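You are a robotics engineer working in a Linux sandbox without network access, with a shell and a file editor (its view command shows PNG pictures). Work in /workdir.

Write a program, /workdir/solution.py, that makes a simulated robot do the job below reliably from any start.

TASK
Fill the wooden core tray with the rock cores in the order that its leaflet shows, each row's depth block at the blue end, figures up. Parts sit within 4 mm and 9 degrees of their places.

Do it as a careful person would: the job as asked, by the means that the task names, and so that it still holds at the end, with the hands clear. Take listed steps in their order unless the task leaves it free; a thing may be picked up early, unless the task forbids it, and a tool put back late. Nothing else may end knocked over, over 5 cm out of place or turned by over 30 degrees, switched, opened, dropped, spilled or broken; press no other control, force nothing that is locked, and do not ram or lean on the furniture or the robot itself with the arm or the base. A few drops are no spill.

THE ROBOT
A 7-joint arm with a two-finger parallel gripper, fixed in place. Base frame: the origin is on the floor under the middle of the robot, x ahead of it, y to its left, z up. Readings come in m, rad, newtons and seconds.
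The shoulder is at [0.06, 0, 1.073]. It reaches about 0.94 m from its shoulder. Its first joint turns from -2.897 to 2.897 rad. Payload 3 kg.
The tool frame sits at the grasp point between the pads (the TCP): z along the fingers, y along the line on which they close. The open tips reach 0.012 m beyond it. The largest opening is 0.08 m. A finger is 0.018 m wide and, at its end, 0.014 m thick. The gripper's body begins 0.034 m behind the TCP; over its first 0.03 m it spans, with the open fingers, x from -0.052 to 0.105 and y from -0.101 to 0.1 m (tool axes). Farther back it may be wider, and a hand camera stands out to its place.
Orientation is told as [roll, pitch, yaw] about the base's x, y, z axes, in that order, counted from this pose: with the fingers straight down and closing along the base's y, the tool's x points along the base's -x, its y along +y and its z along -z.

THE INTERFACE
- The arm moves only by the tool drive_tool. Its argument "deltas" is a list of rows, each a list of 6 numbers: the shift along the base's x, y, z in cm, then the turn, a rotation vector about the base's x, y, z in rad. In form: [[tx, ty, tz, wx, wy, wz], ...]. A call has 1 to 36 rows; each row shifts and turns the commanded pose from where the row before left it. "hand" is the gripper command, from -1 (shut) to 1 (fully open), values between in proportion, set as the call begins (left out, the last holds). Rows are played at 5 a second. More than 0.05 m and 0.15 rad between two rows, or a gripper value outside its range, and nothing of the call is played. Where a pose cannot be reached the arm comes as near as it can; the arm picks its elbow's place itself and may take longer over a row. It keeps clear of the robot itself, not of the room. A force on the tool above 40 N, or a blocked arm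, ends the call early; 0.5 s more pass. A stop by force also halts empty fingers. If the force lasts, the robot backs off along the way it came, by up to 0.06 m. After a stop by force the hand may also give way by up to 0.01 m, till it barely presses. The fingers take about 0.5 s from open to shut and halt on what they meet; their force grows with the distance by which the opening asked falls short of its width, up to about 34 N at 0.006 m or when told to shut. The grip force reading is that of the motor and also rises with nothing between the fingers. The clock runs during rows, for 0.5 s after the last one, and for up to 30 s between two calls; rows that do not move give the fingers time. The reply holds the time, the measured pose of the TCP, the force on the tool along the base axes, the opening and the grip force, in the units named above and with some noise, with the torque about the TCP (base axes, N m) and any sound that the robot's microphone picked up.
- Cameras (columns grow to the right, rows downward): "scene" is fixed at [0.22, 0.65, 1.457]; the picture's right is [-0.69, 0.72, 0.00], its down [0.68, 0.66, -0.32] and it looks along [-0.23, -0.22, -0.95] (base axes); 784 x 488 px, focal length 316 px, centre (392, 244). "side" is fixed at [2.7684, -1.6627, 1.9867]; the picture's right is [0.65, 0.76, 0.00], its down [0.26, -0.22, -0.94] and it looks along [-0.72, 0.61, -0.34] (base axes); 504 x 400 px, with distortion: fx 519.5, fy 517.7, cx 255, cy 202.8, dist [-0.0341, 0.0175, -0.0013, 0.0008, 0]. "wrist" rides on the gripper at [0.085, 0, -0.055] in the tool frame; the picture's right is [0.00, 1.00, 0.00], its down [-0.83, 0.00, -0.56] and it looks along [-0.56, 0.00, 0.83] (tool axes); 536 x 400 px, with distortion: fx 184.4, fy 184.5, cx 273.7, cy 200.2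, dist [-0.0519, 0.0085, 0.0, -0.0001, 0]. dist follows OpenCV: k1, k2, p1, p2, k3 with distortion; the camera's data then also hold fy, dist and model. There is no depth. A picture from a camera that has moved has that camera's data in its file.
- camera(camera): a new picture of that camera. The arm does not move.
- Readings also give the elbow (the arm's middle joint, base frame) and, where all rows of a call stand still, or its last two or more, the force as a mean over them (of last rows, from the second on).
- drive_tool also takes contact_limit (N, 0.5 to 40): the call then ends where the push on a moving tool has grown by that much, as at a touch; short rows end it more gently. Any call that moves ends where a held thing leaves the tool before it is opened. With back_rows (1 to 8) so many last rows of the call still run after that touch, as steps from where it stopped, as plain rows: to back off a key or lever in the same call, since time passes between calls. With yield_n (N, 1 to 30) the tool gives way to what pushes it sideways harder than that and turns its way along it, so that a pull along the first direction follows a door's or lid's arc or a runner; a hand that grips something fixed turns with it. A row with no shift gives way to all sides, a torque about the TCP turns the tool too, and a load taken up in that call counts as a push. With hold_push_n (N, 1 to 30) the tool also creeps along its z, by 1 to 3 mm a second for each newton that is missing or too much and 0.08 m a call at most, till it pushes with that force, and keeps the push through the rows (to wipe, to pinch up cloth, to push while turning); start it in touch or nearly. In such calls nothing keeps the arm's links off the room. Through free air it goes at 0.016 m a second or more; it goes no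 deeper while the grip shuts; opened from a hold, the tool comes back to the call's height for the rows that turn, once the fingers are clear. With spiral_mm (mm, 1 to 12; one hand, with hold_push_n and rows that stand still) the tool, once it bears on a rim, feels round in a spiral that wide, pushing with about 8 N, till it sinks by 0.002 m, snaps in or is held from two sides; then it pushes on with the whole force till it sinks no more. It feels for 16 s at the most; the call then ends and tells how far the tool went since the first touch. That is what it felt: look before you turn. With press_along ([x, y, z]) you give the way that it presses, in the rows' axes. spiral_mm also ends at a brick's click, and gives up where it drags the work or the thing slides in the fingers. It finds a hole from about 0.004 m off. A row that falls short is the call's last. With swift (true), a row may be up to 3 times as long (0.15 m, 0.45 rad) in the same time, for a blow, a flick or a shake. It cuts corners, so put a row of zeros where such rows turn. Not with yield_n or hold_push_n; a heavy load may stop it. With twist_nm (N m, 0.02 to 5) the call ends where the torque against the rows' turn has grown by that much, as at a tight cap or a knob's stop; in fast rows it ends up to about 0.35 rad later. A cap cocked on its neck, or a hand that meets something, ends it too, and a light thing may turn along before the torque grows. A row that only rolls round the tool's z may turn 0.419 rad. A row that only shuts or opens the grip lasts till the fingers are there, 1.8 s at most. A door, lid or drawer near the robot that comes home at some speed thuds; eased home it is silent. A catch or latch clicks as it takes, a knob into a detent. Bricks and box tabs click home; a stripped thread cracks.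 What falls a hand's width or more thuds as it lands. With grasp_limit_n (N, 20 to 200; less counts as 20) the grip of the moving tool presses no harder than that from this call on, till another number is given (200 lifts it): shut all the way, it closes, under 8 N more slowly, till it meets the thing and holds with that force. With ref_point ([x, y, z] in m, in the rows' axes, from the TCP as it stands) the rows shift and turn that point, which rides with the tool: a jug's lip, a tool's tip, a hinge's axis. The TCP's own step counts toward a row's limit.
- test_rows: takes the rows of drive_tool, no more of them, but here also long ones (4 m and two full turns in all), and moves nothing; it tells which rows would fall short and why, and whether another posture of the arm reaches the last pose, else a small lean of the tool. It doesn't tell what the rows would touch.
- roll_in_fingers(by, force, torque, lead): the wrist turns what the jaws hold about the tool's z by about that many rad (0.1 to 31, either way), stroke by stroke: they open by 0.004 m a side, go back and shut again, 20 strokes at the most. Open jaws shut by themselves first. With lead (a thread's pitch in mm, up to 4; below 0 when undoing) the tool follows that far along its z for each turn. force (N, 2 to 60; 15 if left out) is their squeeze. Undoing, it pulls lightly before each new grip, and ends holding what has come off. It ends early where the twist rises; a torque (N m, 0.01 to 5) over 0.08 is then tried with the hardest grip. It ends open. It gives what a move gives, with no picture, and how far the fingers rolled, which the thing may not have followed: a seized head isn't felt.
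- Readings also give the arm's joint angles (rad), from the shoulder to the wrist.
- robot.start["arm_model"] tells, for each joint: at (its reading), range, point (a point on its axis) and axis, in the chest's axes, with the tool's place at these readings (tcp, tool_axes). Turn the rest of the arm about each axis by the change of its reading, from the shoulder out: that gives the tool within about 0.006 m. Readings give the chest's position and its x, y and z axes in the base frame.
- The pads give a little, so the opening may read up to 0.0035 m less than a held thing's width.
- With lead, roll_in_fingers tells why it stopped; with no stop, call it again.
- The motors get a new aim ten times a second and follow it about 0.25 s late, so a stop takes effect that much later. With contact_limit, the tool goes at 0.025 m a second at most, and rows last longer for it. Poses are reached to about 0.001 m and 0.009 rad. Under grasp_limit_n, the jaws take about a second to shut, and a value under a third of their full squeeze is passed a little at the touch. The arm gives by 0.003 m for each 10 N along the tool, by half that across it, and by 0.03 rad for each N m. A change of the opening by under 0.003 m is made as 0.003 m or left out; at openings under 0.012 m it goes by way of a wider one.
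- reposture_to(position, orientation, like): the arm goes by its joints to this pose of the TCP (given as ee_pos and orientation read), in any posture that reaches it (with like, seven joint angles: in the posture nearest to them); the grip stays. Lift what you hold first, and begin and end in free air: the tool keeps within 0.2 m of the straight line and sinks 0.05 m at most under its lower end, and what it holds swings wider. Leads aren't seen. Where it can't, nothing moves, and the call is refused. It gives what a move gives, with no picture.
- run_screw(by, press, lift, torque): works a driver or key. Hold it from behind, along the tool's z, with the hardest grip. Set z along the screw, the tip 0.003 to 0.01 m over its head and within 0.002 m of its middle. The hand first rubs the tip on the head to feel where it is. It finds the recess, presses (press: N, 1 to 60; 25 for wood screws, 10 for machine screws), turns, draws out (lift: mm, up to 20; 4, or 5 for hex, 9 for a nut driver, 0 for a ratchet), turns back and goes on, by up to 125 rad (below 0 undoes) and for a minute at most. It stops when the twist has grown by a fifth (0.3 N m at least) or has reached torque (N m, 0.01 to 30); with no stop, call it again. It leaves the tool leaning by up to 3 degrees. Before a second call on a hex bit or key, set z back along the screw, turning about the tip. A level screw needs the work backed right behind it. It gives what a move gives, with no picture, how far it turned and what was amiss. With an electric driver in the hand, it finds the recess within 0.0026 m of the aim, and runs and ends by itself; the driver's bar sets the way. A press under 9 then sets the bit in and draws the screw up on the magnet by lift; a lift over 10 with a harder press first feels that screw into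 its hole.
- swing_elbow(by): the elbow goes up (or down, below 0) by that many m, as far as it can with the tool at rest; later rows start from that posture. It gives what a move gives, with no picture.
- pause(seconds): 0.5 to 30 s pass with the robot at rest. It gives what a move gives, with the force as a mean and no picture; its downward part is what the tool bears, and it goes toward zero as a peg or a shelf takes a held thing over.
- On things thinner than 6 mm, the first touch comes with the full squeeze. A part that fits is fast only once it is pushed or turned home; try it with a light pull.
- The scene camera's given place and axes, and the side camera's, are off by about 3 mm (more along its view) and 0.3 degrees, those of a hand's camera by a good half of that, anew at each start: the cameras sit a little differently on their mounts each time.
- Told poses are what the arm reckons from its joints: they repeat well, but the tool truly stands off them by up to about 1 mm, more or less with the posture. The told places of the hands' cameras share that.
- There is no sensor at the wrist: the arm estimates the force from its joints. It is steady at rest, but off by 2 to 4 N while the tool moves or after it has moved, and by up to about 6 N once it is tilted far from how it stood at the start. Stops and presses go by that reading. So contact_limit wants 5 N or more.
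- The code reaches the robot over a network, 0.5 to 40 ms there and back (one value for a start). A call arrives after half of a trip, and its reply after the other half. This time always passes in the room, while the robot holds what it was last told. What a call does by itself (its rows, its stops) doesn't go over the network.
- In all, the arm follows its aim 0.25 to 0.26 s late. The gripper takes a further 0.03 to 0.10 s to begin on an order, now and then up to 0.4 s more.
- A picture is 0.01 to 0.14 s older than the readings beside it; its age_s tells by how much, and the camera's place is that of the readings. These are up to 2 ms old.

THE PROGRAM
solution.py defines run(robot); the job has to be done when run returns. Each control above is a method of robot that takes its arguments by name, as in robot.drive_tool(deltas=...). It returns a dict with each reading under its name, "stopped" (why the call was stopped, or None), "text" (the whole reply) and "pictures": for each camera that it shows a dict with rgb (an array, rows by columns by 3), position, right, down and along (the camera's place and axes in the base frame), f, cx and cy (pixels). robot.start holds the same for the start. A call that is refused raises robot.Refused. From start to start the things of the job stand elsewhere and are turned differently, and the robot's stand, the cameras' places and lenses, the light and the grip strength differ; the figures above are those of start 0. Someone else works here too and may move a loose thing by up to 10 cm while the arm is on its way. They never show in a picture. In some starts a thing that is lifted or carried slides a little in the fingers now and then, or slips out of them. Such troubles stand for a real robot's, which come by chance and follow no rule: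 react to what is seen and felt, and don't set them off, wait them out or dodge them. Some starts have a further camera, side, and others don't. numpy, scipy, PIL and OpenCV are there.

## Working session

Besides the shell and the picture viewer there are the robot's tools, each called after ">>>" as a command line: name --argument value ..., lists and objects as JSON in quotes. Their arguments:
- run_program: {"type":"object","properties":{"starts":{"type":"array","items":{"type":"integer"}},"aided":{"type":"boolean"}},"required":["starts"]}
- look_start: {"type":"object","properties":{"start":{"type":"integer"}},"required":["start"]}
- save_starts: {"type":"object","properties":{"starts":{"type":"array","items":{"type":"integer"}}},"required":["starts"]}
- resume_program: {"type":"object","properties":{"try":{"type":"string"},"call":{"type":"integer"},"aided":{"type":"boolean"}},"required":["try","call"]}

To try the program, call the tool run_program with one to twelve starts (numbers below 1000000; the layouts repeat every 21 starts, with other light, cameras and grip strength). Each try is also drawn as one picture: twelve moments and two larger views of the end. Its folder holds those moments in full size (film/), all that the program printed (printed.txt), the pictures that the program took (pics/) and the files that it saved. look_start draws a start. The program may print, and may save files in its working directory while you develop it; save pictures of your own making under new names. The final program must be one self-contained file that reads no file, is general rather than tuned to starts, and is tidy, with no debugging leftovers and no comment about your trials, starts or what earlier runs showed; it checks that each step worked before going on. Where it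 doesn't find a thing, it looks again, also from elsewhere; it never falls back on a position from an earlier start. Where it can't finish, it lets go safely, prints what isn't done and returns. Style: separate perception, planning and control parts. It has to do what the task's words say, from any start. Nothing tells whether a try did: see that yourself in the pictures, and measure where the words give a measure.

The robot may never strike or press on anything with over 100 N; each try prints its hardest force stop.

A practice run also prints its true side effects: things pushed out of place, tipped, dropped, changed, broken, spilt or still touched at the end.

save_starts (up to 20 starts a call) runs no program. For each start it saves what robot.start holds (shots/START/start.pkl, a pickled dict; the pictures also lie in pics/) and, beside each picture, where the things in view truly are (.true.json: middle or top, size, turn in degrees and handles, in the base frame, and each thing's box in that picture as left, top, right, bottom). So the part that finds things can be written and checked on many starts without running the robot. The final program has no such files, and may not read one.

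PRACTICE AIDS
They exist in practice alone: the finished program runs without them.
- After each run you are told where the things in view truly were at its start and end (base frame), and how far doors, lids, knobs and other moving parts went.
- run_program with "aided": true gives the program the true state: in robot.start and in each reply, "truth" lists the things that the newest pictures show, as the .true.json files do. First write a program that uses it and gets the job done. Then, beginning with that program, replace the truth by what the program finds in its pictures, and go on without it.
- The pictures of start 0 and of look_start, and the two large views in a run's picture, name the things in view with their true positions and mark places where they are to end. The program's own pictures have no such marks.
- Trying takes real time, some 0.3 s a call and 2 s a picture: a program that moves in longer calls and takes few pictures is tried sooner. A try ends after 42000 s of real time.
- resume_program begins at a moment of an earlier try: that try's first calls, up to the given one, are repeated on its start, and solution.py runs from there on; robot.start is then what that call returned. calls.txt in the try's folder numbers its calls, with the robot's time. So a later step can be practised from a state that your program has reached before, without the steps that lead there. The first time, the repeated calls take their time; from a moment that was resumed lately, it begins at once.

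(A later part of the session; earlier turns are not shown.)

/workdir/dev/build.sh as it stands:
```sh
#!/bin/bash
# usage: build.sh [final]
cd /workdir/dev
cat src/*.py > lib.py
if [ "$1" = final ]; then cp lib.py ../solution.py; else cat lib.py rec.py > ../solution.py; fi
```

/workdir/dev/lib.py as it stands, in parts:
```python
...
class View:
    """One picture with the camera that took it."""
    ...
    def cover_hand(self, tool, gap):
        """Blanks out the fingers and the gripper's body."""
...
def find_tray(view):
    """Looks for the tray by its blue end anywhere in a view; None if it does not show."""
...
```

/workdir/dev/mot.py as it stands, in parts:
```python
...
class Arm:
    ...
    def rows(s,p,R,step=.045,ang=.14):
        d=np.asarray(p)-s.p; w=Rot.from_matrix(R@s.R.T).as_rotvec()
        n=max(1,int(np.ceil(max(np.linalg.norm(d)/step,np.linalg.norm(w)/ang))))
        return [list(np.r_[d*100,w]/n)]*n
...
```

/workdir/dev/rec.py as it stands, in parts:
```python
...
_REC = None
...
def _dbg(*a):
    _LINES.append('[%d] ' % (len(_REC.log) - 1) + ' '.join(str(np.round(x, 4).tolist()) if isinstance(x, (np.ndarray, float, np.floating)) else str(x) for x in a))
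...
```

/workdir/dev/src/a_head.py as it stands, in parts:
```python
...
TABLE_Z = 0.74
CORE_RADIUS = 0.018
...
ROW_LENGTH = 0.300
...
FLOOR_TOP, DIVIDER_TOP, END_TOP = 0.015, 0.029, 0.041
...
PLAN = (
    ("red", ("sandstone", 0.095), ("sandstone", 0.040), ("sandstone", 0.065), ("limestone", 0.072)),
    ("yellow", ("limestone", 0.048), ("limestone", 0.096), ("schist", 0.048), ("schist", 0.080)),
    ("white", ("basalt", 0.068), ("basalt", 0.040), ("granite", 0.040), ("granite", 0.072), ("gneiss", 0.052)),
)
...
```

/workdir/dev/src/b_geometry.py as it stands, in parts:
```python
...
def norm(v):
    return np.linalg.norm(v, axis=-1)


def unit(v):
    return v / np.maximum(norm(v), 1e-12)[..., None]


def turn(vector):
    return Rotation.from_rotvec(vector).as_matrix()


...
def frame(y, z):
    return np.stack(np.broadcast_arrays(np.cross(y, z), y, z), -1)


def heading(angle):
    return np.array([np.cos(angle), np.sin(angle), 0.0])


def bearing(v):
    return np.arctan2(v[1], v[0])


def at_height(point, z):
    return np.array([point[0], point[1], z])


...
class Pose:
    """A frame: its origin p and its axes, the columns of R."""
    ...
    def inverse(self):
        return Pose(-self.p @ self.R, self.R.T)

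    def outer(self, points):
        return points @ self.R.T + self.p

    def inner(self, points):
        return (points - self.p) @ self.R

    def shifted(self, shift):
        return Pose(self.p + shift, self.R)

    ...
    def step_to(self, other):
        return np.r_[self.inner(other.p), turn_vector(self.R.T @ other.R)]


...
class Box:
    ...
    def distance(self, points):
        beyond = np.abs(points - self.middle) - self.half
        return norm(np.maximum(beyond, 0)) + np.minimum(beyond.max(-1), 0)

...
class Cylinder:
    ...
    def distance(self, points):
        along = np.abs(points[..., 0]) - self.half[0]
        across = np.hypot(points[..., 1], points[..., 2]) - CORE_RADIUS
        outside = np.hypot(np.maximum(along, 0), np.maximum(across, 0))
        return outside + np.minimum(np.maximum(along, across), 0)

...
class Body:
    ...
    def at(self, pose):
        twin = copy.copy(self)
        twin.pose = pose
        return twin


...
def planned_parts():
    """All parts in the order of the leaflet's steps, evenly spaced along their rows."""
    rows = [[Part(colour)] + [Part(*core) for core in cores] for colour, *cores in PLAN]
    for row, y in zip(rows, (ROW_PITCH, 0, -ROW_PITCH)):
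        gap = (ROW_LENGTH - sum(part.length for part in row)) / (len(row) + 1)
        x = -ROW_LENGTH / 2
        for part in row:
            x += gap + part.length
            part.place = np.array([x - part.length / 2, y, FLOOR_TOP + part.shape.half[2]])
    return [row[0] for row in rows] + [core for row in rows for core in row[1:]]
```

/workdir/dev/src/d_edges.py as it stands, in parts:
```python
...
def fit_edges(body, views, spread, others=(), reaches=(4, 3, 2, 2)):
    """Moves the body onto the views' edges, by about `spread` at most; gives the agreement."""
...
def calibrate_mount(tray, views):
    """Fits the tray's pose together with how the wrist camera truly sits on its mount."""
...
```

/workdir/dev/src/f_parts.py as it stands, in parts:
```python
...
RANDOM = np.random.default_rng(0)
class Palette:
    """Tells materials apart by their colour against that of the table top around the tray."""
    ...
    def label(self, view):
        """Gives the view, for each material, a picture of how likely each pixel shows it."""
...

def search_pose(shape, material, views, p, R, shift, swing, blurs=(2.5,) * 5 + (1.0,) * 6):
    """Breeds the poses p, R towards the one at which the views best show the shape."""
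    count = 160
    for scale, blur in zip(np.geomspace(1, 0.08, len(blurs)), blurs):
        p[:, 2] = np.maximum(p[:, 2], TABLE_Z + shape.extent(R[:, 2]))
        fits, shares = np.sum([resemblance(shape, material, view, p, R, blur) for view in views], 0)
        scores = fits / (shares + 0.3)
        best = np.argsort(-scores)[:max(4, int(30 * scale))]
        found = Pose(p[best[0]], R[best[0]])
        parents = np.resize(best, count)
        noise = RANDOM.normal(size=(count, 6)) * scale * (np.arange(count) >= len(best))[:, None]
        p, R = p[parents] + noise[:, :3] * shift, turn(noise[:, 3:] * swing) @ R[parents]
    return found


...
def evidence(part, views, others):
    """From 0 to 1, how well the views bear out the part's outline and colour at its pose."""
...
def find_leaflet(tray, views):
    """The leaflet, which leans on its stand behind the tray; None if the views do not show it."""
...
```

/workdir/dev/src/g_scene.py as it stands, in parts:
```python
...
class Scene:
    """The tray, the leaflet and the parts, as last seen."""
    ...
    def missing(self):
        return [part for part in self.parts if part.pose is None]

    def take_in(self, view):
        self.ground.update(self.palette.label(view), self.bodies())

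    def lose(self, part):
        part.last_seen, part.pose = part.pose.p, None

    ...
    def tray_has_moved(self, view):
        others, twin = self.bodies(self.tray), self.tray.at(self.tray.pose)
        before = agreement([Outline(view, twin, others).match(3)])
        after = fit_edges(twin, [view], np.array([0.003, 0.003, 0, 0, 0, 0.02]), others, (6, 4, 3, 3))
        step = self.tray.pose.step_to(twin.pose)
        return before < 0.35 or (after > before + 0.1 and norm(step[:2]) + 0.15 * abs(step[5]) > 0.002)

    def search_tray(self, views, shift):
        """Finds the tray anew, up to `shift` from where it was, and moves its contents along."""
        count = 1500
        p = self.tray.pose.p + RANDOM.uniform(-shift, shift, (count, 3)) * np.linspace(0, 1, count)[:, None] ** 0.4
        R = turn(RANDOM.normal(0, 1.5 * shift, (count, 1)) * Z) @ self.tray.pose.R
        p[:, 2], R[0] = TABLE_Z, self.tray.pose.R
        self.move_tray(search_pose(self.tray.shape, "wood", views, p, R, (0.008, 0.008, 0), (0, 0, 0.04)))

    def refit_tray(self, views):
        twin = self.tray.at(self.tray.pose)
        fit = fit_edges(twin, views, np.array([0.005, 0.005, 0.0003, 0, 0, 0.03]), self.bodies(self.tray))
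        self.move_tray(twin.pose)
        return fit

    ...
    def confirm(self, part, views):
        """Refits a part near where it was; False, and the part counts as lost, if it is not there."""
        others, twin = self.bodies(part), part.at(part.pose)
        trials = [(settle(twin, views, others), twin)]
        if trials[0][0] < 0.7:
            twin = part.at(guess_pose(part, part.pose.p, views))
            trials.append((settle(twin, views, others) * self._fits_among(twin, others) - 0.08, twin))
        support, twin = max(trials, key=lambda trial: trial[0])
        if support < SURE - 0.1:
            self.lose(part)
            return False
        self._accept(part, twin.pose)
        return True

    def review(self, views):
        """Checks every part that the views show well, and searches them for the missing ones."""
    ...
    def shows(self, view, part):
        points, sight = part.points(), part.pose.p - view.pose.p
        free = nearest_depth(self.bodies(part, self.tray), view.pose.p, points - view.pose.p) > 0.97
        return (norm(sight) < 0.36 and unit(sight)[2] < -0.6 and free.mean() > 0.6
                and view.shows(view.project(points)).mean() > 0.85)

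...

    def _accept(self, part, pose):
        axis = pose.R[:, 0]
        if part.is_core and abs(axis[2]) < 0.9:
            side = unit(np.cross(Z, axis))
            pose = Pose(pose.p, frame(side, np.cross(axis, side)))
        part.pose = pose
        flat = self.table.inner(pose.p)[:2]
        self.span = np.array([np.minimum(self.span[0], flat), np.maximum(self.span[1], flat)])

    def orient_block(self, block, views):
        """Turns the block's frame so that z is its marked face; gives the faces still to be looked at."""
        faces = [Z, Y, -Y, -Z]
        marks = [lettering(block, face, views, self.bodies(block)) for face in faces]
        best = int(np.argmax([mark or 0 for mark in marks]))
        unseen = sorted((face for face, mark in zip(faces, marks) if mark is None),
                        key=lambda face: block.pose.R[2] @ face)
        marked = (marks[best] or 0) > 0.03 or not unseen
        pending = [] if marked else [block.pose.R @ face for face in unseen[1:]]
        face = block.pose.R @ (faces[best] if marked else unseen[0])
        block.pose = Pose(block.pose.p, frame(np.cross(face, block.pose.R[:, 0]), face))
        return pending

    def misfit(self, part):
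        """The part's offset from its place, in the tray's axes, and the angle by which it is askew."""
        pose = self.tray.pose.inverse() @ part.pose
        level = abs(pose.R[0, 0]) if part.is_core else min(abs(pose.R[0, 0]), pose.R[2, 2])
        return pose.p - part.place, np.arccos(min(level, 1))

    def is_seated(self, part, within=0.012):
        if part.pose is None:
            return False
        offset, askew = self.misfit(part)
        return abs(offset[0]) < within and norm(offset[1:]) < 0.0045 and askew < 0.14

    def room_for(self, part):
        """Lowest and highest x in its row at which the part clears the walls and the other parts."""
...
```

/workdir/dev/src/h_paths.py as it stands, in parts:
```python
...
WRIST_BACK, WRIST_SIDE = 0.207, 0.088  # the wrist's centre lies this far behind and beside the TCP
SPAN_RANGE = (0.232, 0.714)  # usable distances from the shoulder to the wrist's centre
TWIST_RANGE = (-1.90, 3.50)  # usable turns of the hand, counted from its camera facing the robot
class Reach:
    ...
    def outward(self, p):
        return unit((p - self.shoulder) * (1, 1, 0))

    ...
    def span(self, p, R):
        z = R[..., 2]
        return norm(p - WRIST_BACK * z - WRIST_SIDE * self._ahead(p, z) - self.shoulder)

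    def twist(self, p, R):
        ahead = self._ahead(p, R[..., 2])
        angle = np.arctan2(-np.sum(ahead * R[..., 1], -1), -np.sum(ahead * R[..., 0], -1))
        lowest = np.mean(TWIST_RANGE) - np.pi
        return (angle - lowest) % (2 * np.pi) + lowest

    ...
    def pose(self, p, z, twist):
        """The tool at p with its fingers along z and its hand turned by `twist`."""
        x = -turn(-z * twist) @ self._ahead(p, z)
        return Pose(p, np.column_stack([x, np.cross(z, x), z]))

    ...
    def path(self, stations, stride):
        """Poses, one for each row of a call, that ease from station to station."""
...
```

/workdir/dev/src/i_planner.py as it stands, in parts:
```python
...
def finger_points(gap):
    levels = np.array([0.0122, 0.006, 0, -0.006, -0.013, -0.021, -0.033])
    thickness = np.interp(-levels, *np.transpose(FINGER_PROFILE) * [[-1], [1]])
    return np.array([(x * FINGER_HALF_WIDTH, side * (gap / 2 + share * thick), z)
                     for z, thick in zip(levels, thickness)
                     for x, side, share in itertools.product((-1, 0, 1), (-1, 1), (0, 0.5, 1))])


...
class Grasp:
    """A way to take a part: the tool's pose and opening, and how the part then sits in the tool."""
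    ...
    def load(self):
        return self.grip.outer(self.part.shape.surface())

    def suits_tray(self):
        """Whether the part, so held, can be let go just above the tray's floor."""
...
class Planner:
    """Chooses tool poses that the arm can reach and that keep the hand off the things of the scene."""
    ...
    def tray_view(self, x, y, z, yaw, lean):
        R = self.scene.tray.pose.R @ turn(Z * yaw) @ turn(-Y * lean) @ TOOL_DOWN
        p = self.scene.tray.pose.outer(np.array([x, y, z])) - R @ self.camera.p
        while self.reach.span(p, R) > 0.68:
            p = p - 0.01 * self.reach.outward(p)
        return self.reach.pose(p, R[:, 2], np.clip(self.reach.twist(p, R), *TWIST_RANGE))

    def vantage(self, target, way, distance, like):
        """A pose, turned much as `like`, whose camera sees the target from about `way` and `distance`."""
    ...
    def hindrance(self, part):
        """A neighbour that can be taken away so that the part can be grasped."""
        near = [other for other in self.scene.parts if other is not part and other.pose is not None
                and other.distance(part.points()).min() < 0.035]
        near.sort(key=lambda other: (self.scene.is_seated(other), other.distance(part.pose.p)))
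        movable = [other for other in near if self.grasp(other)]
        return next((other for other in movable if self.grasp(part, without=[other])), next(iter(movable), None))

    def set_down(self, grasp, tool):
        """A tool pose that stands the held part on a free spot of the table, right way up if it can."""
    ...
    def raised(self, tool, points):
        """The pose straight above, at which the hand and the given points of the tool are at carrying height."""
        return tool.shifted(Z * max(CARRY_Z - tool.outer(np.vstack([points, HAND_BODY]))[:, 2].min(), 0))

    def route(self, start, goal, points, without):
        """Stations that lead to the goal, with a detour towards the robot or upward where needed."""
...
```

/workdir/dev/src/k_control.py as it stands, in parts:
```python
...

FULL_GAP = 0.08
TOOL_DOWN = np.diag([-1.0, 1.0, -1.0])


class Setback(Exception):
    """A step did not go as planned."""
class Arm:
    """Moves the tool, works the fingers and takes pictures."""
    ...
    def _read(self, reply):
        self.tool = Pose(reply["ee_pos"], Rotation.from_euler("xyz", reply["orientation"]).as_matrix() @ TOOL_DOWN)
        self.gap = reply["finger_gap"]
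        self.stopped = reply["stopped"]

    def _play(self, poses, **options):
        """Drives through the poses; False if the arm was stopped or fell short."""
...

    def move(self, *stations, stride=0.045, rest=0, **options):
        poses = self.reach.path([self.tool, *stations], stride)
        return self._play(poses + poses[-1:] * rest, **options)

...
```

```bash
cd /workdir/dev && python - <<'E'
p='src/g_scene.py'; s=open(p).read()
s=s.replace("def _accept(self, part, pose):","def _accept(self, part, pose, support):").replace("self._accept(part, twin.pose)","self._accept(part, twin.pose, support)")
s=s.replace('''        flat = self.table.inner(pose.p)[:2]
        self.span = np.array([np.minimum(self.span[0], flat), np.maximum(self.span[1], flat)])
''','''        if support > 0.65:
            flat = self.table.inner(pose.p)[:2]
            self.span = np.array([np.minimum(self.span[0], flat), np.maximum(self.span[1], flat)])
''')
s=s.replace('''    def orient_block(''','''    def refit_held(self, grasp, view, tool):
        """Measures how the part now sits between the fingers; False if the view does not bear it out."""
        closing = np.abs(grasp.grip.R[1])
        spread = np.r_[0.0003 + 0.003 * (1 - closing), 0.004 + 0.08 * closing]
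        expected = grasp.part.at(tool @ grasp.grip)
        count = 400
        p = expected.pose.p + RANDOM.normal(size=(count, 3)) * (0.005, 0, 0.004) @ tool.R.T
        R = turn(RANDOM.normal(0, 0.12, (count, 1)) * tool.R[:, 1]) @ expected.pose.R
        found = expected.at(search_pose(expected.shape, expected.material, [view], p, R,
                                        (0.002, 0.0002, 0.002), (0, 0.05, 0), axes=tool.R))
        fit_edges(found, [view], spread)
        before, after = evidence(expected, [view], []), evidence(found, [view], [])
        if after > before + 0.15:
            grasp.grip = tool.inverse() @ found.pose
        self.dbg = (before, after, expected.pose, found.pose)
        return max(before, after) > 0.25

    def orient_block(''')
open(p,'w').write(s)
p='src/f_parts.py'; s=open(p).read()
s=s.replace("swing, blurs=(2.5,) * 5 + (1.0,) * 6):","swing, blurs=(2.5,) * 5 + (1.0,) * 6, axes=np.eye(3)):")
s=s.replace("p, R = p[parents] + noise[:, :3] * shift, turn(noise[:, 3:] * swing) @ R[parents]","p, R = p[parents] + noise[:, :3] * shift @ axes.T, turn(noise[:, 3:] * swing @ axes.T) @ R[parents]")
open(p,'w').write(s)
p='src/k_control.py'; s=open(p).read()
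s=s.replace('''FULL_GAP = 0.08
TOOL_DOWN = np.diag([-1.0, 1.0, -1.0])

''','''TOUCH = 8.0  # N by which the force grows at a touch

''')
a=s.index('    def move(')
s=s[:a]+'''    def move(self, *stations, stride=0.045, gap=None, **options):
        if gap is not None:
            options["hand"] = 2 * min(gap / FULL_GAP, 1) - 1
        poses = self.reach.path([self.tool, *stations], stride)
        return self._play(poses + poses[-1:], **options)

    def feel_to(self, *stations):
        """Moves slowly and stops at a touch."""
        return self.move(*stations, stride=0.005, contact_limit=TOUCH)

    def set_gap(self, gap, rows=3):
        self._read(self.robot.drive_tool(deltas=[[0.0] * 6] * rows, hand=2 * min(gap / FULL_GAP, 1) - 1))

    def overview(self):
        return View(self.robot.camera(camera="scene")["pictures"]["scene"])

    def look(self):
        view = View(self.robot.camera(camera="wrist")["pictures"]["wrist"])
        view.pose = view.told @ self.mount
        view.cover_hand(self.tool, self.gap)
        return view
'''
open(p,'w').write(s)
p='src/h_paths.py'; s=open(p).read()
s=s.replace("SPAN_RANGE = (0.232, 0.714)","SPAN_RANGE = (0.232, 0.718)").replace("return Pose(p, np.column_stack([x, np.cross(z, x), z]))","return Pose(p, frame(np.cross(z, x), z))")
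open(p,'w').write(s)
E
cat > src/m_job.py <<'E'


# ======================================================================================
# The job
# ======================================================================================

GOOD_ENOUGH = 0.0026  # along a row; a part that is farther off is slid to its place


class Job:
    """Brings the parts into the tray one by one and checks each step."""

    def __init__(self, robot):
        self.arm = Arm(robot)
        self.scene = Scene()
        self.planner = Planner(self.scene, self.arm.reach, self.arm.camera)
        self.held = None
        self.failed_grasps = []

    # ---- moving about ----

    def tool_points(self):
        """Points of the fingers and of what they hold."""
        return np.vstack([finger_points(self.arm.gap), self.held.load() if self.held else finger_points(FULL_GAP)])

    def check_grip(self):
        if self.held and self.arm.gap < self.held.width - 0.006:
            part, self.held = self.held.part, None
            part.last_seen = at_height(self.arm.tool.p, TABLE_Z + CORE_RADIUS)
            raise Setback(f"the {part.name} left the fingers")

    def rise(self):
        goal = self.planner.raised(self.arm.tool, self.tool_points())
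        if goal.p[2] > self.arm.tool.p[2] + 0.002:
            self.arm.move(goal, stride=0.012)
        self.check_grip()

    def travel(self, goal):
        self.rise()
        stations = self.planner.route(self.arm.tool, goal, self.tool_points(), ())
        arrived = self.arm.move(*stations, **({"stride": 0.02} if self.held else {"gap": FULL_GAP}))
        self.check_grip()
        if not arrived:
            raise Setback(f"the arm did not arrive: {self.arm.stopped or 'it fell short'}")

    # ---- looking ----

    def look(self):
        view = self.arm.look()
        self.scene.take_in(view)
        return view

    def look_at(self, target, way=Z, distance=0.16, like=None):
        """A list with a view of the target; empty if the camera cannot be brought there."""
        pose = self.planner.vantage(target, unit(way), distance, like or self.arm.tool)
        if pose is None:
            return []
        self.travel(pose)
        return [self.look()]

    def look_round(self, target, distance=0.2):
        """Views of the target from three sides."""
        ways = [Z + 0.5 * self.scene.table.R @ heading(angle) for angle in (0.4, -1.57, 2.7)]
        return [view for way in ways for view in self.look_at(target, way, distance)]

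    def spot_tray(self):
        """Finds the tray roughly, if need be with the arm swung aside."""
        arm, start = self.arm, self.arm.tool
        for swing in (0, 0.4, -0.4, 0.8, -0.8):
            around = Pose(arm.reach.shoulder, turn(Z * swing)) @ Pose(-arm.reach.shoulder)
            if swing:
                arm.move(around @ start.shifted(-0.08 * arm.reach.outward(start.p)), stride=0.02)
            for take in (arm.overview, arm.look):
                pose = find_tray(take())
                if pose is not None:
                    return pose
        raise Setback("the tray is nowhere to be seen")

    def measure_tray(self):
        """Measures the tray, the wrist camera's mount, the light and the leaflet."""
        scene, views = self.scene, []
        scene.tray.pose = self.spot_tray()
        for place in TRAY_VIEWS:
            self.arm.move(self.planner.tray_view(*place), gap=FULL_GAP)
            views.append(self.arm.look())
        scene.palette = Palette(scene.tray, views)
        for view in views:
            scene.take_in(view)
        for shift in (0.02, 0.12):
            scene.search_tray(views, shift)
            mount, fit = calibrate_mount(scene.tray, views)
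            if fit > 0.7:
                self.arm.mount, scene.table = mount, scene.tray.pose
                scene.leaflet = find_leaflet(scene.tray, views)
                return views
        raise Setback("the tray could not be measured")

    def remeasure_tray(self):
        scene = self.scene
        for shift in (0, 0.12, 0.12):
            views = self.look_round(scene.tray.pose.p, 0.25)
            if shift:
                scene.search_tray(views, shift)
            if scene.refit_tray(views) > 0.6:
                return views
        raise Setback("the tray could not be measured")

    def survey(self, views, offset=0.0):
        """Looks over the whole table."""
        scene = self.scene
        for x, y in ((0.27, -0.15), (0.47, -0.12), (0.42, 0.08), (0, -0.15),
                     (-0.25, -0.15), (-0.47, -0.12), (-0.45, 0.12), (-0.28, 0.1)):
            target = scene.table.outer(np.array([x, y, 0.02]) * (1 + offset, 1 + 3 * offset, 1))
            views = views + self.look_at(target, Z + 2 * offset * scene.table.R[:, 0], 0.24)
        scene.leaflet = find_leaflet(scene.tray.at(scene.table), views) or scene.leaflet
        scene.review(views)

    def search(self, part):
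        """Looks for a missing part: where it was last, then all over the table."""
        if part.last_seen is not None:
            self.scene.review(self.look_round(part.last_seen, 0.22))
        for offset in (0, 0.25):
            if part.pose is None:
                self.survey(self.remeasure_tray(), offset)
        if part.pose is None:
            raise Setback(f"the {part.name} is nowhere to be seen")

    def confirm(self, part, views):
        scene = self.scene
        if not views or not scene.confirm(part, views):
            raise Setback(f"the {part.name} is not where it was")
        if not part.is_core:
            for face in scene.orient_block(part, views):
                views += self.look_at(part.pose.p, face + 0.9 * Z)
                if not scene.orient_block(part, views):
                    break

    # ---- handling ----

    def pick(self, part):
        """Takes the part, or else a neighbour that is in the way."""
        scene, planner, arm = self.scene, self.planner, self.arm
        grasp = planner.grasp(part, avoid=self.failed_grasps)
        views = self.look_at(part.pose.p, like=grasp and grasp.tool)
        self.confirm(part, views)
        for _ in range(4):
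            near = [other for other in scene.parts if other is not part and other.pose is not None
                    and other.distance(part.pose.p) < 0.07]
            for other in near:
                good = [view for view in views if scene.shows(view, other)]
                if good and not scene.confirm(other, good):
                    scene.review(views + self.look_round(part.pose.p))
                    raise Setback(f"the {other.name} is not where it was")
            grasp = planner.grasp(part, avoid=self.failed_grasps)
            if grasp is None:
                other = planner.hindrance(part)
                if other is None:
                    raise Setback(f"the {part.name} cannot be grasped")
                return self.pick(other)
            above = planner.raised(grasp.tool.shifted(0.03 * Z), finger_points(FULL_GAP))
            miss = arm.tool.step_to(above)
            if len(views) > 1 and (len(views) > 3 or (norm(miss[:3]) < 0.02 and norm(miss[3:]) < 0.3)):
                break
            self.travel(above)
            views.append(self.look())
            self.confirm(part, views)
        self.close_on(grasp, above)

    def close_on(self, grasp, above):
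        arm, part = self.arm, grasp.part
        arm.move(above, above, above, gap=grasp.opening)
        arm.feel_to(grasp.tool)
        if norm(arm.tool.p - grasp.tool.p) > 0.0035:
            self.failed_grasps.append(grasp.tool)
            raise Setback(f"the hand met something on its way to the {part.name}")
        arm.set_gap(0, rows=4)
        if abs(arm.gap - grasp.width) > 0.004:
            self.failed_grasps.append(grasp.tool)
            arm.set_gap(grasp.opening)
            raise Setback(f"the fingers did not close on the {part.name}")
        grasp.grip.p = arm.tool.inner(part.pose.p) * (1, 0, 1)
        self.held, self.failed_grasps = grasp, []
        self.scene.lose(part)
        self.rise()

    def let_go(self, spare):
        grasp, self.held = self.held, None
        grasp.part.pose = self.arm.tool @ grasp.grip
        for extra in (0, 0.003):
            if self.arm.gap < grasp.width + 0.002:
                self.arm.set_gap(grasp.width + spare + extra)
        self.rise()

    def put_aside(self):
        """Stands the held part on a free spot, to be taken anew."""
        part, goal = self.held.part, self.planner.set_down(self.held, self.arm.tool)
        goal = goal or self.held.tool
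        self.travel(self.planner.raised(goal, self.tool_points()))
        self.arm.feel_to(goal)
        self.check_grip()
        self.let_go(0.008)
        self.confirm(part, self.look_round(part.pose.p, 0.17))

    def put_in(self):
        """Lowers the held part into its row; False if it has to be put aside instead."""
        scene, planner, arm, grasp = self.scene, self.planner, self.arm, self.held
        part = grasp.part
        for nudge in (0, 0.0012, -0.0012):
            self.travel(planner.seat(grasp, part.place[0], CARRY_Z - TABLE_Z - FLOOR_TOP))
            view = scene.palette.label(arm.look())
            if not scene.refit_held(grasp, view, arm.tool) or not grasp.suits_tray():
                return False
            low, high = scene.room_for(part)
            spare = min(0.001, (high - low) / 2)
            x = np.clip(part.place[0] - 0.0005, low + spare, high - spare) + nudge
            entry = np.clip(x, *sorted((min(low + 0.005, (low + high) / 2), max(high - 0.005, (low + high) / 2))))
            over_wall = END_TOP - FLOOR_TOP + 0.003
            if high > ROW_LENGTH / 2 - part.length / 2 - 1e-6:
                entry = max(x, low + 0.005)
            arm.move(planner.seat(grasp, entry, 0.044), stride=0.01)
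            seat = planner.seat(grasp, x)
            if arm.feel_to(planner.seat(grasp, entry, over_wall), planner.seat(grasp, x, over_wall)):
                arm.feel_to(seat)
            self.check_grip()
            if arm.tool.p[2] - seat.p[2] < 0.006:
                self.let_go(0.004)
                part.pose = scene.tray.pose @ Pose((x, *part.place[1:]))
                return True
        return False

    def slide(self, part):
        """Slides a part that lies in its row to its place."""
        scene, planner, arm = self.scene, self.planner, self.arm
        x = part.place[0] + scene.misfit(part)[0][0]
        lying = scene.tray.pose @ Pose((x, *part.place[1:]))
        tool = lying @ Pose((0, 0, 0.009) if part.is_core else (0.003, 0, 0.012), TOOL_DOWN @ turn(Z * np.pi))
        grasp = Grasp(part.at(lying), tool, 2 * CORE_RADIUS, 0.041)
        above = planner.raised(tool, finger_points(FULL_GAP))
        self.travel(above)
        arm.move(above, above, above, gap=grasp.opening)
        arm.feel_to(tool)
        if norm(arm.tool.p - tool.p) < 0.003:
            arm.set_gap(0, rows=4)
            low, high = scene.room_for(part)
            arm.feel_to(planner.seat(grasp, np.clip(part.place[0], min(low, x), max(high, x)), 0.001))
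            arm.set_gap(grasp.opening)
        self.rise()

    def check_seat(self, part):
        scene = self.scene
        views = self.look_at(part.pose.p, distance=0.15)
        if views and scene.tray_has_moved(views[0]):
            views += self.remeasure_tray()
        self.confirm(part, views)

    def bring(self, part):
        """One step that takes the part towards its place."""
        if part.pose is None:
            self.search(part)
        if self.scene.is_seated(part):
            self.slide(part)
        else:
            self.pick(part)
            if not (self.held.part is part and self.held.suits_tray() and self.put_in()):
                return self.put_aside()
        self.check_seat(part)

    def fill(self):
        scene = self.scene
        self.survey(self.measure_tray())
        for part in scene.parts:
            for _ in range(8):
                if scene.is_seated(part, GOOD_ENOUGH):
                    break
                try:
                    if self.held:
                        self.put_aside()
                    self.bring(part)
                except Setback as setback:
                    print(f"Setback: {setback}.")
        self.scene.review(self.remeasure_tray())


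def run(robot):
    job = Job(robot)
    job.fill()
E
python - <<'E'
p='/workdir/dev/src/b_geometry.py'; s=open(p).read()
s=s.replace("return [row[0] for row in rows] + [core","return [rows[k][0] for k in (1, 0, 2)] + [core")
open(p,'w').write(s)
p='/workdir/dev/rec.py'; s=open(p).read()
s+='''
_TRUE = {}
def _tname(p):
    if not p.is_core: return p.name
    ls = sorted(c[1] for r in PLAN for c in r[1:] if c[0] == p.material)
    k = int(np.argmin(np.abs(np.array(ls) - p.length)))
    return {1: [''], 2: ['short ', 'long '], 3: ['short ', 'medium ', 'long ']}[len(ls)][k] + p.material + ' core'
def _err(p, pose=None):
    pose = pose or p.pose
    if pose is None: return 'none'
    for n, kw, d in _REC.log[::-1][:6]:
        for t in d.get('truth', []):
            if t['name'] == _tname(p): return 'err %s' % np.round((pose.p - t['centre']) @ pose.R * 1000, 1).tolist()
    return ''
def _hook(owner, name, after):
    f = owner[name] if isinstance(owner, dict) else getattr(owner, name)
    def g(*a, **k):
        r = f(*a, **k)
        try: after(r, *a, **k)
        except Exception: _dbg(_tb.format_exc())
        return r
    if isinstance(owner, dict): owner[name] = g
    else: setattr(owner, name, g)
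_EV = []
def _short(p): return p.material[:4] + ('%.0f' % (p.length * 1000) if p.is_core else '')
def _mm(v): return np.round(np.array(v) * 1000, 1)
_hook(globals(), 'evidence', lambda r, *a: _EV.append(round(float(r), 2)))
_hook(globals(), 'lettering', lambda r, b, f, *a: r is not None and _dbg('     lettering', np.round(b.pose.R @ f, 1), round(float(r), 3)))
_hook(globals(), 'calibrate_mount', lambda r, t, v: _dbg('calib', r[1], _mm(r[0].p), t.pose.p, np.degrees(bearing(t.pose.R[:, 0]))))
_hook(globals(), 'find_leaflet', lambda r, *a: _dbg('leaflet', r and r.pose.p))
def _conf(r, s, p, v):
    _dbg('     confirm', _short(p), r, len(v), _EV[-2:], _err(p)); del _EV[:]
_hook(Scene, 'confirm', _conf)
_hook(Scene, 'review', lambda r, s, v: (_dbg('review', len(v), 'missing', [_short(p) for p in s.missing()]), _EV.clear()))
_hook(Scene, 'refit_tray', lambda r, s, v: _dbg('refit_tray', r, s.tray.pose.p, np.degrees(bearing(s.tray.pose.R[:, 0]))))
_hook(Scene, 'tray_has_moved', lambda r, s, *a: r and _dbg('TRAY MOVED'))
_hook(Scene, 'refit_held', lambda r, s, g, v, t: (_dbg('  held', r, np.round(s.dbg[:2], 2), _mm(s.dbg[2].step_to(s.dbg[3])), _err(g.part, s.dbg[2]), _err(g.part, s.dbg[3])), _EV.clear(), _note('held', part=_short(g.part), exp=(s.dbg[2].p, s.dbg[2].R), found=(s.dbg[3].p, s.dbg[3].R))))
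_hook(Job, 'close_on', lambda r, j, g, a: _dbg('PICKED', _short(g.part), 'tilt %.0f' % np.degrees(np.arccos(min(1, -g.tool.R[2, 2]))), 'w', _mm([g.width, g.opening, j.arm.gap]), 'grip', _mm(g.grip.p), 'twist %.1f' % j.arm.reach.twist(g.tool.p, g.tool.R), 'direct', g.suits_tray()))
_hook(Job, 'put_in', lambda r, j: r or _dbg('PUT_IN FAILED'))
_hook(Planner, 'set_down', lambda r, pl, g, t: _dbg('ASIDE', _short(g.part), r and pl.scene.table.inner(r.p)))
_hook(Job, 'slide', lambda r, j, p: _dbg('SLID', _short(p)))
_hook(Job, 'check_seat', lambda r, j, p: _dbg('SEAT', _short(p), _mm(j.scene.misfit(p)[0]), '%.1f deg' % np.degrees(j.scene.misfit(p)[1])))
_hook(Setback, '__init__', lambda r, s, *a: _dbg('SETBACK', *a))
_hook(Arm, '_play', lambda r, a, poses, **k: r or _dbg('  short', a.stopped, _mm(a.tool.p - poses[-1].p)))
_JOB = []
_hook(Job, '__init__', lambda r, j, *a: _JOB.append(j))
def _note(key, **k): _REC.log[-1][2].setdefault('notes', {})[key] = k
def _snap(r, arm):
    j = _JOB[-1]; f = lambda b: None if b is None or b.pose is None else (b.pose.p, b.pose.R)
    _note('state', mount=(arm.mount.p, arm.mount.R), tray=f(j.scene.tray), leaflet=f(j.scene.leaflet), parts=[f(p) for p in j.scene.parts], tint=j.scene.palette and j.scene.palette.tint)
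_hook(Arm, 'look', _snap)
'''
open(p,'w').write(s)
E
./build.sh; python -c "import lib"
```

```text
(no output)
```

>>> run_program --starts '[2]' --aided true

```text
start 2: the program ran to its end; ended at 557 s after 319 calls; force stops 0; side effects: none; picture: runs/008_start2/film.png
truly, at the start (base frame, m): red depth block middle [0.317, 0.24, 0.759], turned 164.0 degrees; long sandstone core middle [-0.017, 0.707, 0.766], turned -44.0 degrees; short sandstone core middle [0.498, 0.04, 0.758], turned -170.0 degrees; medium sandstone core middle [0.3, 0.743, 0.758], turned -19.0 degrees; medium limestone core middle [0.11, 0.681, 0.766], turned -44.0 degrees; yellow depth block middle [0.163, 0.422, 0.759], turned 67.0 degrees; short limestone core middle [0.115, 0.513, 0.758], turned -60.0 degrees; long limestone core middle [0.649, 0.196, 0.766], turned -22.0 degrees; short schist core middle [0.031, 0.757, 0.766], turned -44.0 degrees; long schist core middle [0.37, 0.156, 0.758], turned -65.0 degrees; white depth block middle [0.345, 0.285, 0.759], turned -152.0 degrees; long basalt core middle [0.573, 0.301, 0.766], turned -22.0 degrees; short basalt core middle [0.061, 0.631, 0.766], turned -44.0 degrees; short granite core middle [0.546, 0.236, 0.766], turned -22.0 degrees; long granite core middle [-0.066, 0.657, 0.766], turned -44.0 degrees; gneiss core middle [0.135, 0.832, 0.762], turned -166.0 degrees
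truly, at the end (base frame, m): red depth block middle [0.286, 0.624, 0.774], turned -134.0 degrees; long sandstone core middle [0.327, 0.582, 0.773], turned -45.0 degrees; short sandstone core middle [0.377, 0.532, 0.773], turned -47.0 degrees; medium sandstone core middle [0.416, 0.495, 0.773], turned 134.0 degrees; yellow depth block middle [0.247, 0.586, 0.774], turned 44.0 degrees; short limestone core middle [0.272, 0.56, 0.773], turned -45.0 degrees; long limestone core middle [0.324, 0.507, 0.773], turned -46.0 degrees; short schist core middle [0.376, 0.455, 0.773], turned -45.0 degrees; long schist core middle [0.42, 0.408, 0.773], turned -46.0 degrees; white depth block middle [0.207, 0.547, 0.774], turned -136.0 degrees; long basalt core middle [0.239, 0.517, 0.773], turned -46.0 degrees; short basalt core middle [0.277, 0.477, 0.773], turned -46.0 degrees; short granite core middle [0.306, 0.447, 0.773], turned -46.0 degrees; long granite core middle [0.345, 0.407, 0.773], turned -46.0 degrees; gneiss core middle [0.39, 0.36, 0.773], turned 134.0 degrees; wooden core tray middle [0.344, 0.487, 0.76], turned -46.0 degrees
```

```bash
cd /workdir/dev && ls ../runs/008_start2; cut -c1-190 $(find ../runs/008_start2 -name dbg.txt) | awk '!/confirm/ || ++n<45'
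```

```text
calls.txt
dbg.txt
film
film.png
log.pkl
pics
printed.txt
solution.py
[12] calib 0.9272000193595886 [0.0, -1.4, -1.7] [0.3427, 0.4842, 0.7396] -45.1042
[12] leaflet [0.5403, 0.6027, 0.8731]
[28] leaflet [0.5405, 0.6031, 0.8732]
[28] review 13 missing []
[30]      confirm yell True 1 [0.81] err [1.5, -0.4, -4.9]
[30]      lettering [0.0, -0.0, 1.0] 0.155
[32]      confirm yell True 2 [0.91] err [2.3, -0.2, -2.0]
[32]      lettering [0.0, -0.0, 1.0] 0.153
[36] PICKED yell tilt 2 w [36.0, 50.0, 36.0] grip [-3.2, 0.0, 12.9] twist 1.4 direct True
[38]   held True [0.9900000095367432, 0.9900000095367432] [-1.2, -0.1, -0.1, -1.1, -67.6, -0.6] err [-1.6, 0.3, -2.7] err [-3.0, 0.2, -2.6]
[45]      confirm yell True 1 [0.95] err [-1.7, -0.5, -1.1]
[45]      lettering [0.0, -0.0, 1.0] 0.154
[45] SEAT yell [0.8, -0.7, -0.7] 1.1 deg
[47]      confirm red True 1 [0.97] err [1.1, 0.6, -2.2]
[47]      lettering [0.0, -0.0, 1.0] 0.229
[47]      confirm whit True 1 [0.86] err [-0.1, -0.6, -2.6]
[49]      confirm red True 2 [0.92] err [1.8, 0.1, -2.2]
[49]      lettering [-0.0, -0.0, 1.0] 0.217
[49]      confirm whit True 2 [0.9] err [-0.2, -0.5, -0.9]
[49]      confirm schi80 True 1 [1.0] err [0.5, 0.8, -0.0]
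[53] PICKED red tilt 1 w [36.0, 50.0, 36.0] grip [-2.9, -0.0, 12.0] twist 0.5 direct True
[55]   held True [0.8999999761581421, 0.8899999856948853] [-0.8, 0.0, 0.4, -0.0, -41.0, 0.0] err [-1.2, 0.3, -2.4] err [-2.1, 0.4, -1.9]
[62]      confirm red True 1 [0.9] err [-0.8, -0.9, -1.0]
[62]      lettering [-0.0, -0.0, 1.0] 0.237
[62] SEAT red [-0.5, -1.6, -0.7] 0.1 deg
[65]      confirm whit True 1 [0.99] err [-1.0, 0.1, -1.2]
[65]      lettering [-0.0, -0.0, 1.0] 0.243
[67]      confirm whit True 2 [0.95] err [-0.7, 0.4, -0.1]
[67]      lettering [0.0, -0.0, 1.0] 0.238
[71] PICKED whit tilt 1 w [36.0, 50.0, 36.0] grip [-4.1, 0.0, 11.8] twist 1.3 direct True
[73]   held True [0.949999988079071, 0.949999988079071] [-2.8, 0.0, -1.6, 0.7, -33.0, 0.4] err [0.1, 0.1, -0.1] err [-2.7, 0.1, -1.6]
[80]      confirm whit True 1 [0.99] err [0.3, 0.1, -0.5]
[80]      lettering [0.0, -0.0, 1.0] 0.248
[80] SEAT whit [-0.4, 0.5, -0.1] 0.3 deg
[82]      confirm sand95 True 1 [0.94] err [0.8, 0.1, 2.2]
[82]      confirm schi48 True 1 [1.0] err [-0.4, 0.2, 0.8]
[82]      confirm gran72 True 1 [0.99] err [-0.3, -0.1, 0.5]
[84]      confirm sand95 True 2 [0.77] err [0.6, 0.6, 1.7]
[84]      confirm schi48 True 2 [0.98] err [-0.2, -0.3, 0.5]
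[84]      confirm gran72 True 2 [0.97] err [-0.1, 0.4, 0.8]
[88] PICKED sand95 tilt 3 w [36.0, 50.0, 35.9] grip [-0.2, 0.0, 5.1] twist 0.7 direct True
[90]   held True [0.6000000238418579, 0.6200000047683716] [-0.2, 0.3, -3.0, 0.0, -23.1, -0.4] err [-0.8, -0.4, 2.1] err [-1.0, -0.1, -0.9]
[97] TRAY MOVED
[103] refit_tray 0.9462000131607056 [0.3435, 0.4853, 0.7394] -45.4128
[103]      confirm sand95 True 4 [0.94] err [0.2, -0.2, -0.1]
[103] SEAT sand95 [0.9, -0.5, 0.5] 1.1 deg
[105]      confirm sand40 True 1 [1.0] err [1.1, 0.4, 1.0]
[107]      confirm sand40 True 2 [0.98] err [0.6, 0.4, -0.4]
[111] PICKED sand40 tilt 0 w [36.0, 50.0, 35.5] grip [0.1, 0.0, 5.8] twist 0.1 direct True
[113]   held True [0.9100000262260437, 0.9100000262260437] [-1.5, -0.3, -0.5, 0.0, 12.2, 0.2] err [1.0, 0.0, -0.1] err [-0.5, -0.3, -0.7]
[120]      confirm sand40 True 1 [1.0] err [-0.7, -0.1, 1.6]
[120] SEAT sand40 [1.6, 0.1, 2.1] 0.3 deg
[122]      confirm sand65 True 1 [0.99] err [-0.2, 0.5, 0.3]
[124]      confirm sand65 True 2 [0.95] err [-0.9, 0.4, -1.2]
[128] PICKED sand65 tilt 1 w [36.0, 50.0, 35.5] grip [-7.1, -0.0, 5.5] twist -1.6 direct True
[130]   held True [0.7599999904632568, 0.949999988079071] [-0.6, -0.1, 1.0, 0.0, 2.2, -0.1] err [-0.2, 0.1, -0.9] err [-0.8, 0.0, 0.0]
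[137]      confirm sand65 True 1 [1.0] err [-0.4, -0.1, 1.3]
[137] SEAT sand65 [2.1, -0.2, 1.8] 0.4 deg
[139]      confirm lime72 True 1 [0.78] err [-0.3, 0.0, 0.2]
[139]      confirm basa40 True 1 [0.98] err [-0.8, -0.2, 0.6]
[141]      confirm lime72 True 2 [0.76] err [-0.3, -0.1, 0.0]
[141]      confirm basa40 True 2 [0.94] err [-0.7, 0.1, -0.5]
[145] PICKED lime72 tilt 0 w [36.0, 50.0, 35.7] grip [0.5, -0.0, 5.3] twist 0.9 direct True
[147]   held True [0.7900000214576721, 0.800000011920929] [-0.6, -0.6, -0.9, -0.0, 11.5, -0.8] err [-0.4, -0.3, 0.3] err [-1.1, -1.0, -0.5]
[154]      confirm lime72 True 1 [0.97] err [-0.3, -0.6, -0.0]
[154] SEAT lime72 [-0.1, -0.2, 0.5] 1.1 deg
[156]      confirm lime48 True 1 [0.99] err [0.4, -0.4, 0.3]
[158]      confirm lime48 True 2 [0.87] err [0.5, 0.0, -0.6]
[162] PICKED lime48 tilt 7 w [36.0, 50.0, 35.9] grip [0.5, -0.0, 5.4] twist 0.6 direct True
[164]   held True [0.7300000190734863, 0.7400000095367432] [-0.3, 0.1, 0.4, 0.0, 0.0, -0.2] err [-0.3, -0.2, -1.1] err [-0.6, -0.1, -0.7]
[171] TRAY MOVED
[177] refit_tray 0.9538000226020813 [0.3441, 0.4865, 0.7394] -45.8132
[177]      confirm lime48 True 4 [0.86] err [-0.8, 0.0, 0.2]
[177] SEAT lime48 [1.7, -2.6, 0.8] 1.8 deg
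[179]      confirm lime96 True 1 [0.89] err [1.0, 0.8, -0.0]
[181]      confirm lime96 True 2 [0.91] err [1.0, 0.9, -0.5]
[185] PICKED lime96 tilt 1 w [36.0, 50.0, 35.9] grip [-0.2, -0.0, 5.9] twist 2.4 direct True
[187]   held True [0.5799999833106995, 0.5600000023841858] [0.3, 0.0, -0.8, 0.0, -86.5, -0.9] err [-0.1, -0.1, -0.9] err [0.1, -0.1, -1.7]
[194]      confirm lime96 True 1 [0.95] err [0.0, 0.1, -0.0]
[194] SEAT lime96 [2.4, -0.0, 0.5] 1.2 deg
[196]      confirm schi48 True 1 [1.0] err [-0.2, -0.6, 1.1]
[198]      confirm schi48 True 2 [0.95] err [-0.4, -1.0, 0.4]
[202] PICKED schi48 tilt 0 w [36.0, 50.0, 35.5] grip [-0.1, 0.0, 5.8] twist 0.8 direct True
[204]   held True [0.949999988079071, 0.9599999785423279] [-1.5, -0.2, -1.1, -0.0, 12.2, -0.2] err [0.4, 0.4, 0.5] err [-1.1, 0.3, -0.6]
[211]      confirm schi48 True 1 [1.0] err [-0.1, 0.0, 0.5]
[211] SEAT schi48 [2.2, -0.5, 1.1] 0.1 deg
[213]      confirm schi80 True 1 [1.0] err [0.3, 0.5, 0.0]
[215]      confirm schi80 True 2 [0.99] err [0.3, 0.4, -0.2]
[219] PICKED schi80 tilt 0 w [36.0, 50.0, 35.7] grip [-0.2, 0.0, 5.4] twist 1.5 direct True
[221]   held True [0.8299999833106995, 0.7900000214576721] [0.2, -0.4, 0.1, -0.0, -59.0, 0.0] err [-0.2, -0.3, -0.2] err [0.0, -0.6, -0.1]
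[228]      confirm schi80 True 1 [1.0] err [-0.1, -0.1, 0.1]
[228] SEAT schi80 [0.8, -0.4, 0.6] 1.1 deg
[230]      confirm basa68 True 1 [0.98] err [1.0, 0.4, -1.0]
[230]      confirm gran40 True 1 [0.99] err [0.3, -0.7, 0.8]
[236] PICKED basa68 tilt 1 w [36.0, 50.0, 35.7] grip [-0.0, -0.0, 5.0] twist 2.2 direct True
[238]   held True [0.8500000238418579, 0.9100000262260437] [0.3, -0.3, 0.8, 0.0, -60.0, -0.6] err [-0.2, 0.6, -0.3] err [0.1, 0.3, 0.4]
[245] SEAT basa68 [-0.1, -0.2, 0.3] 1.0 deg
[253] PICKED basa40 tilt 1 w [36.0, 50.0, 35.5] grip [0.3, 0.0, 5.3] twist 0.8 direct True
[255]   held True [0.949999988079071, 0.9800000190734863] [-0.9, -0.2, -0.0, 0.0, -7.1, -0.1] err [0.2, -0.2, -1.0] err [-0.7, -0.5, -1.0]
[262] SEAT basa40 [0.1, -0.5, 1.3] 0.6 deg
[270] PICKED gran40 tilt 1 w [36.0, 50.0, 35.5] grip [-0.1, 0.0, 6.0] twist 2.3 direct True
[272]   held True [0.9100000262260437, 0.8899999856948853] [2.3, -0.0, 3.2, 0.0, -133.3, -0.2] err [0.3, -0.6, 0.2] err [3.1, -0.7, 3.0]
[279] SEAT gran40 [0.1, -0.1, 1.8] 0.3 deg
[287] PICKED gran72 tilt 0 w [36.0, 50.0, 35.7] grip [-0.1, -0.0, 5.8] twist 0.6 direct True
[289]   held True [0.7599999904632568, 0.8399999737739563] [0.2, -0.4, 1.3, -0.0, -40.1, 0.3] err [0.2, 0.3, -0.1] err [0.5, -0.1, 1.2]
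[296] SEAT gran72 [-1.4, 0.2, 0.8] 0.4 deg
[304] PICKED gnei52 tilt 14 w [36.0, 50.0, 35.7] grip [-1.2, 0.0, 6.7] twist 1.9 direct True
[306]   held True [0.7799999713897705, 0.75] [0.5, -0.2, 1.1, 0.0, -57.4, -0.0] err [-0.5, -0.6, 0.1] err [0.0, -0.8, 1.2]
[313] SEAT gnei52 [0.1, -0.5, 1.7] 1.0 deg
[319] refit_tray 0.9743000268936157 [0.344, 0.4863, 0.7396] -45.7732
[319] review 3 missing []
[319] cpu 33.7351
```

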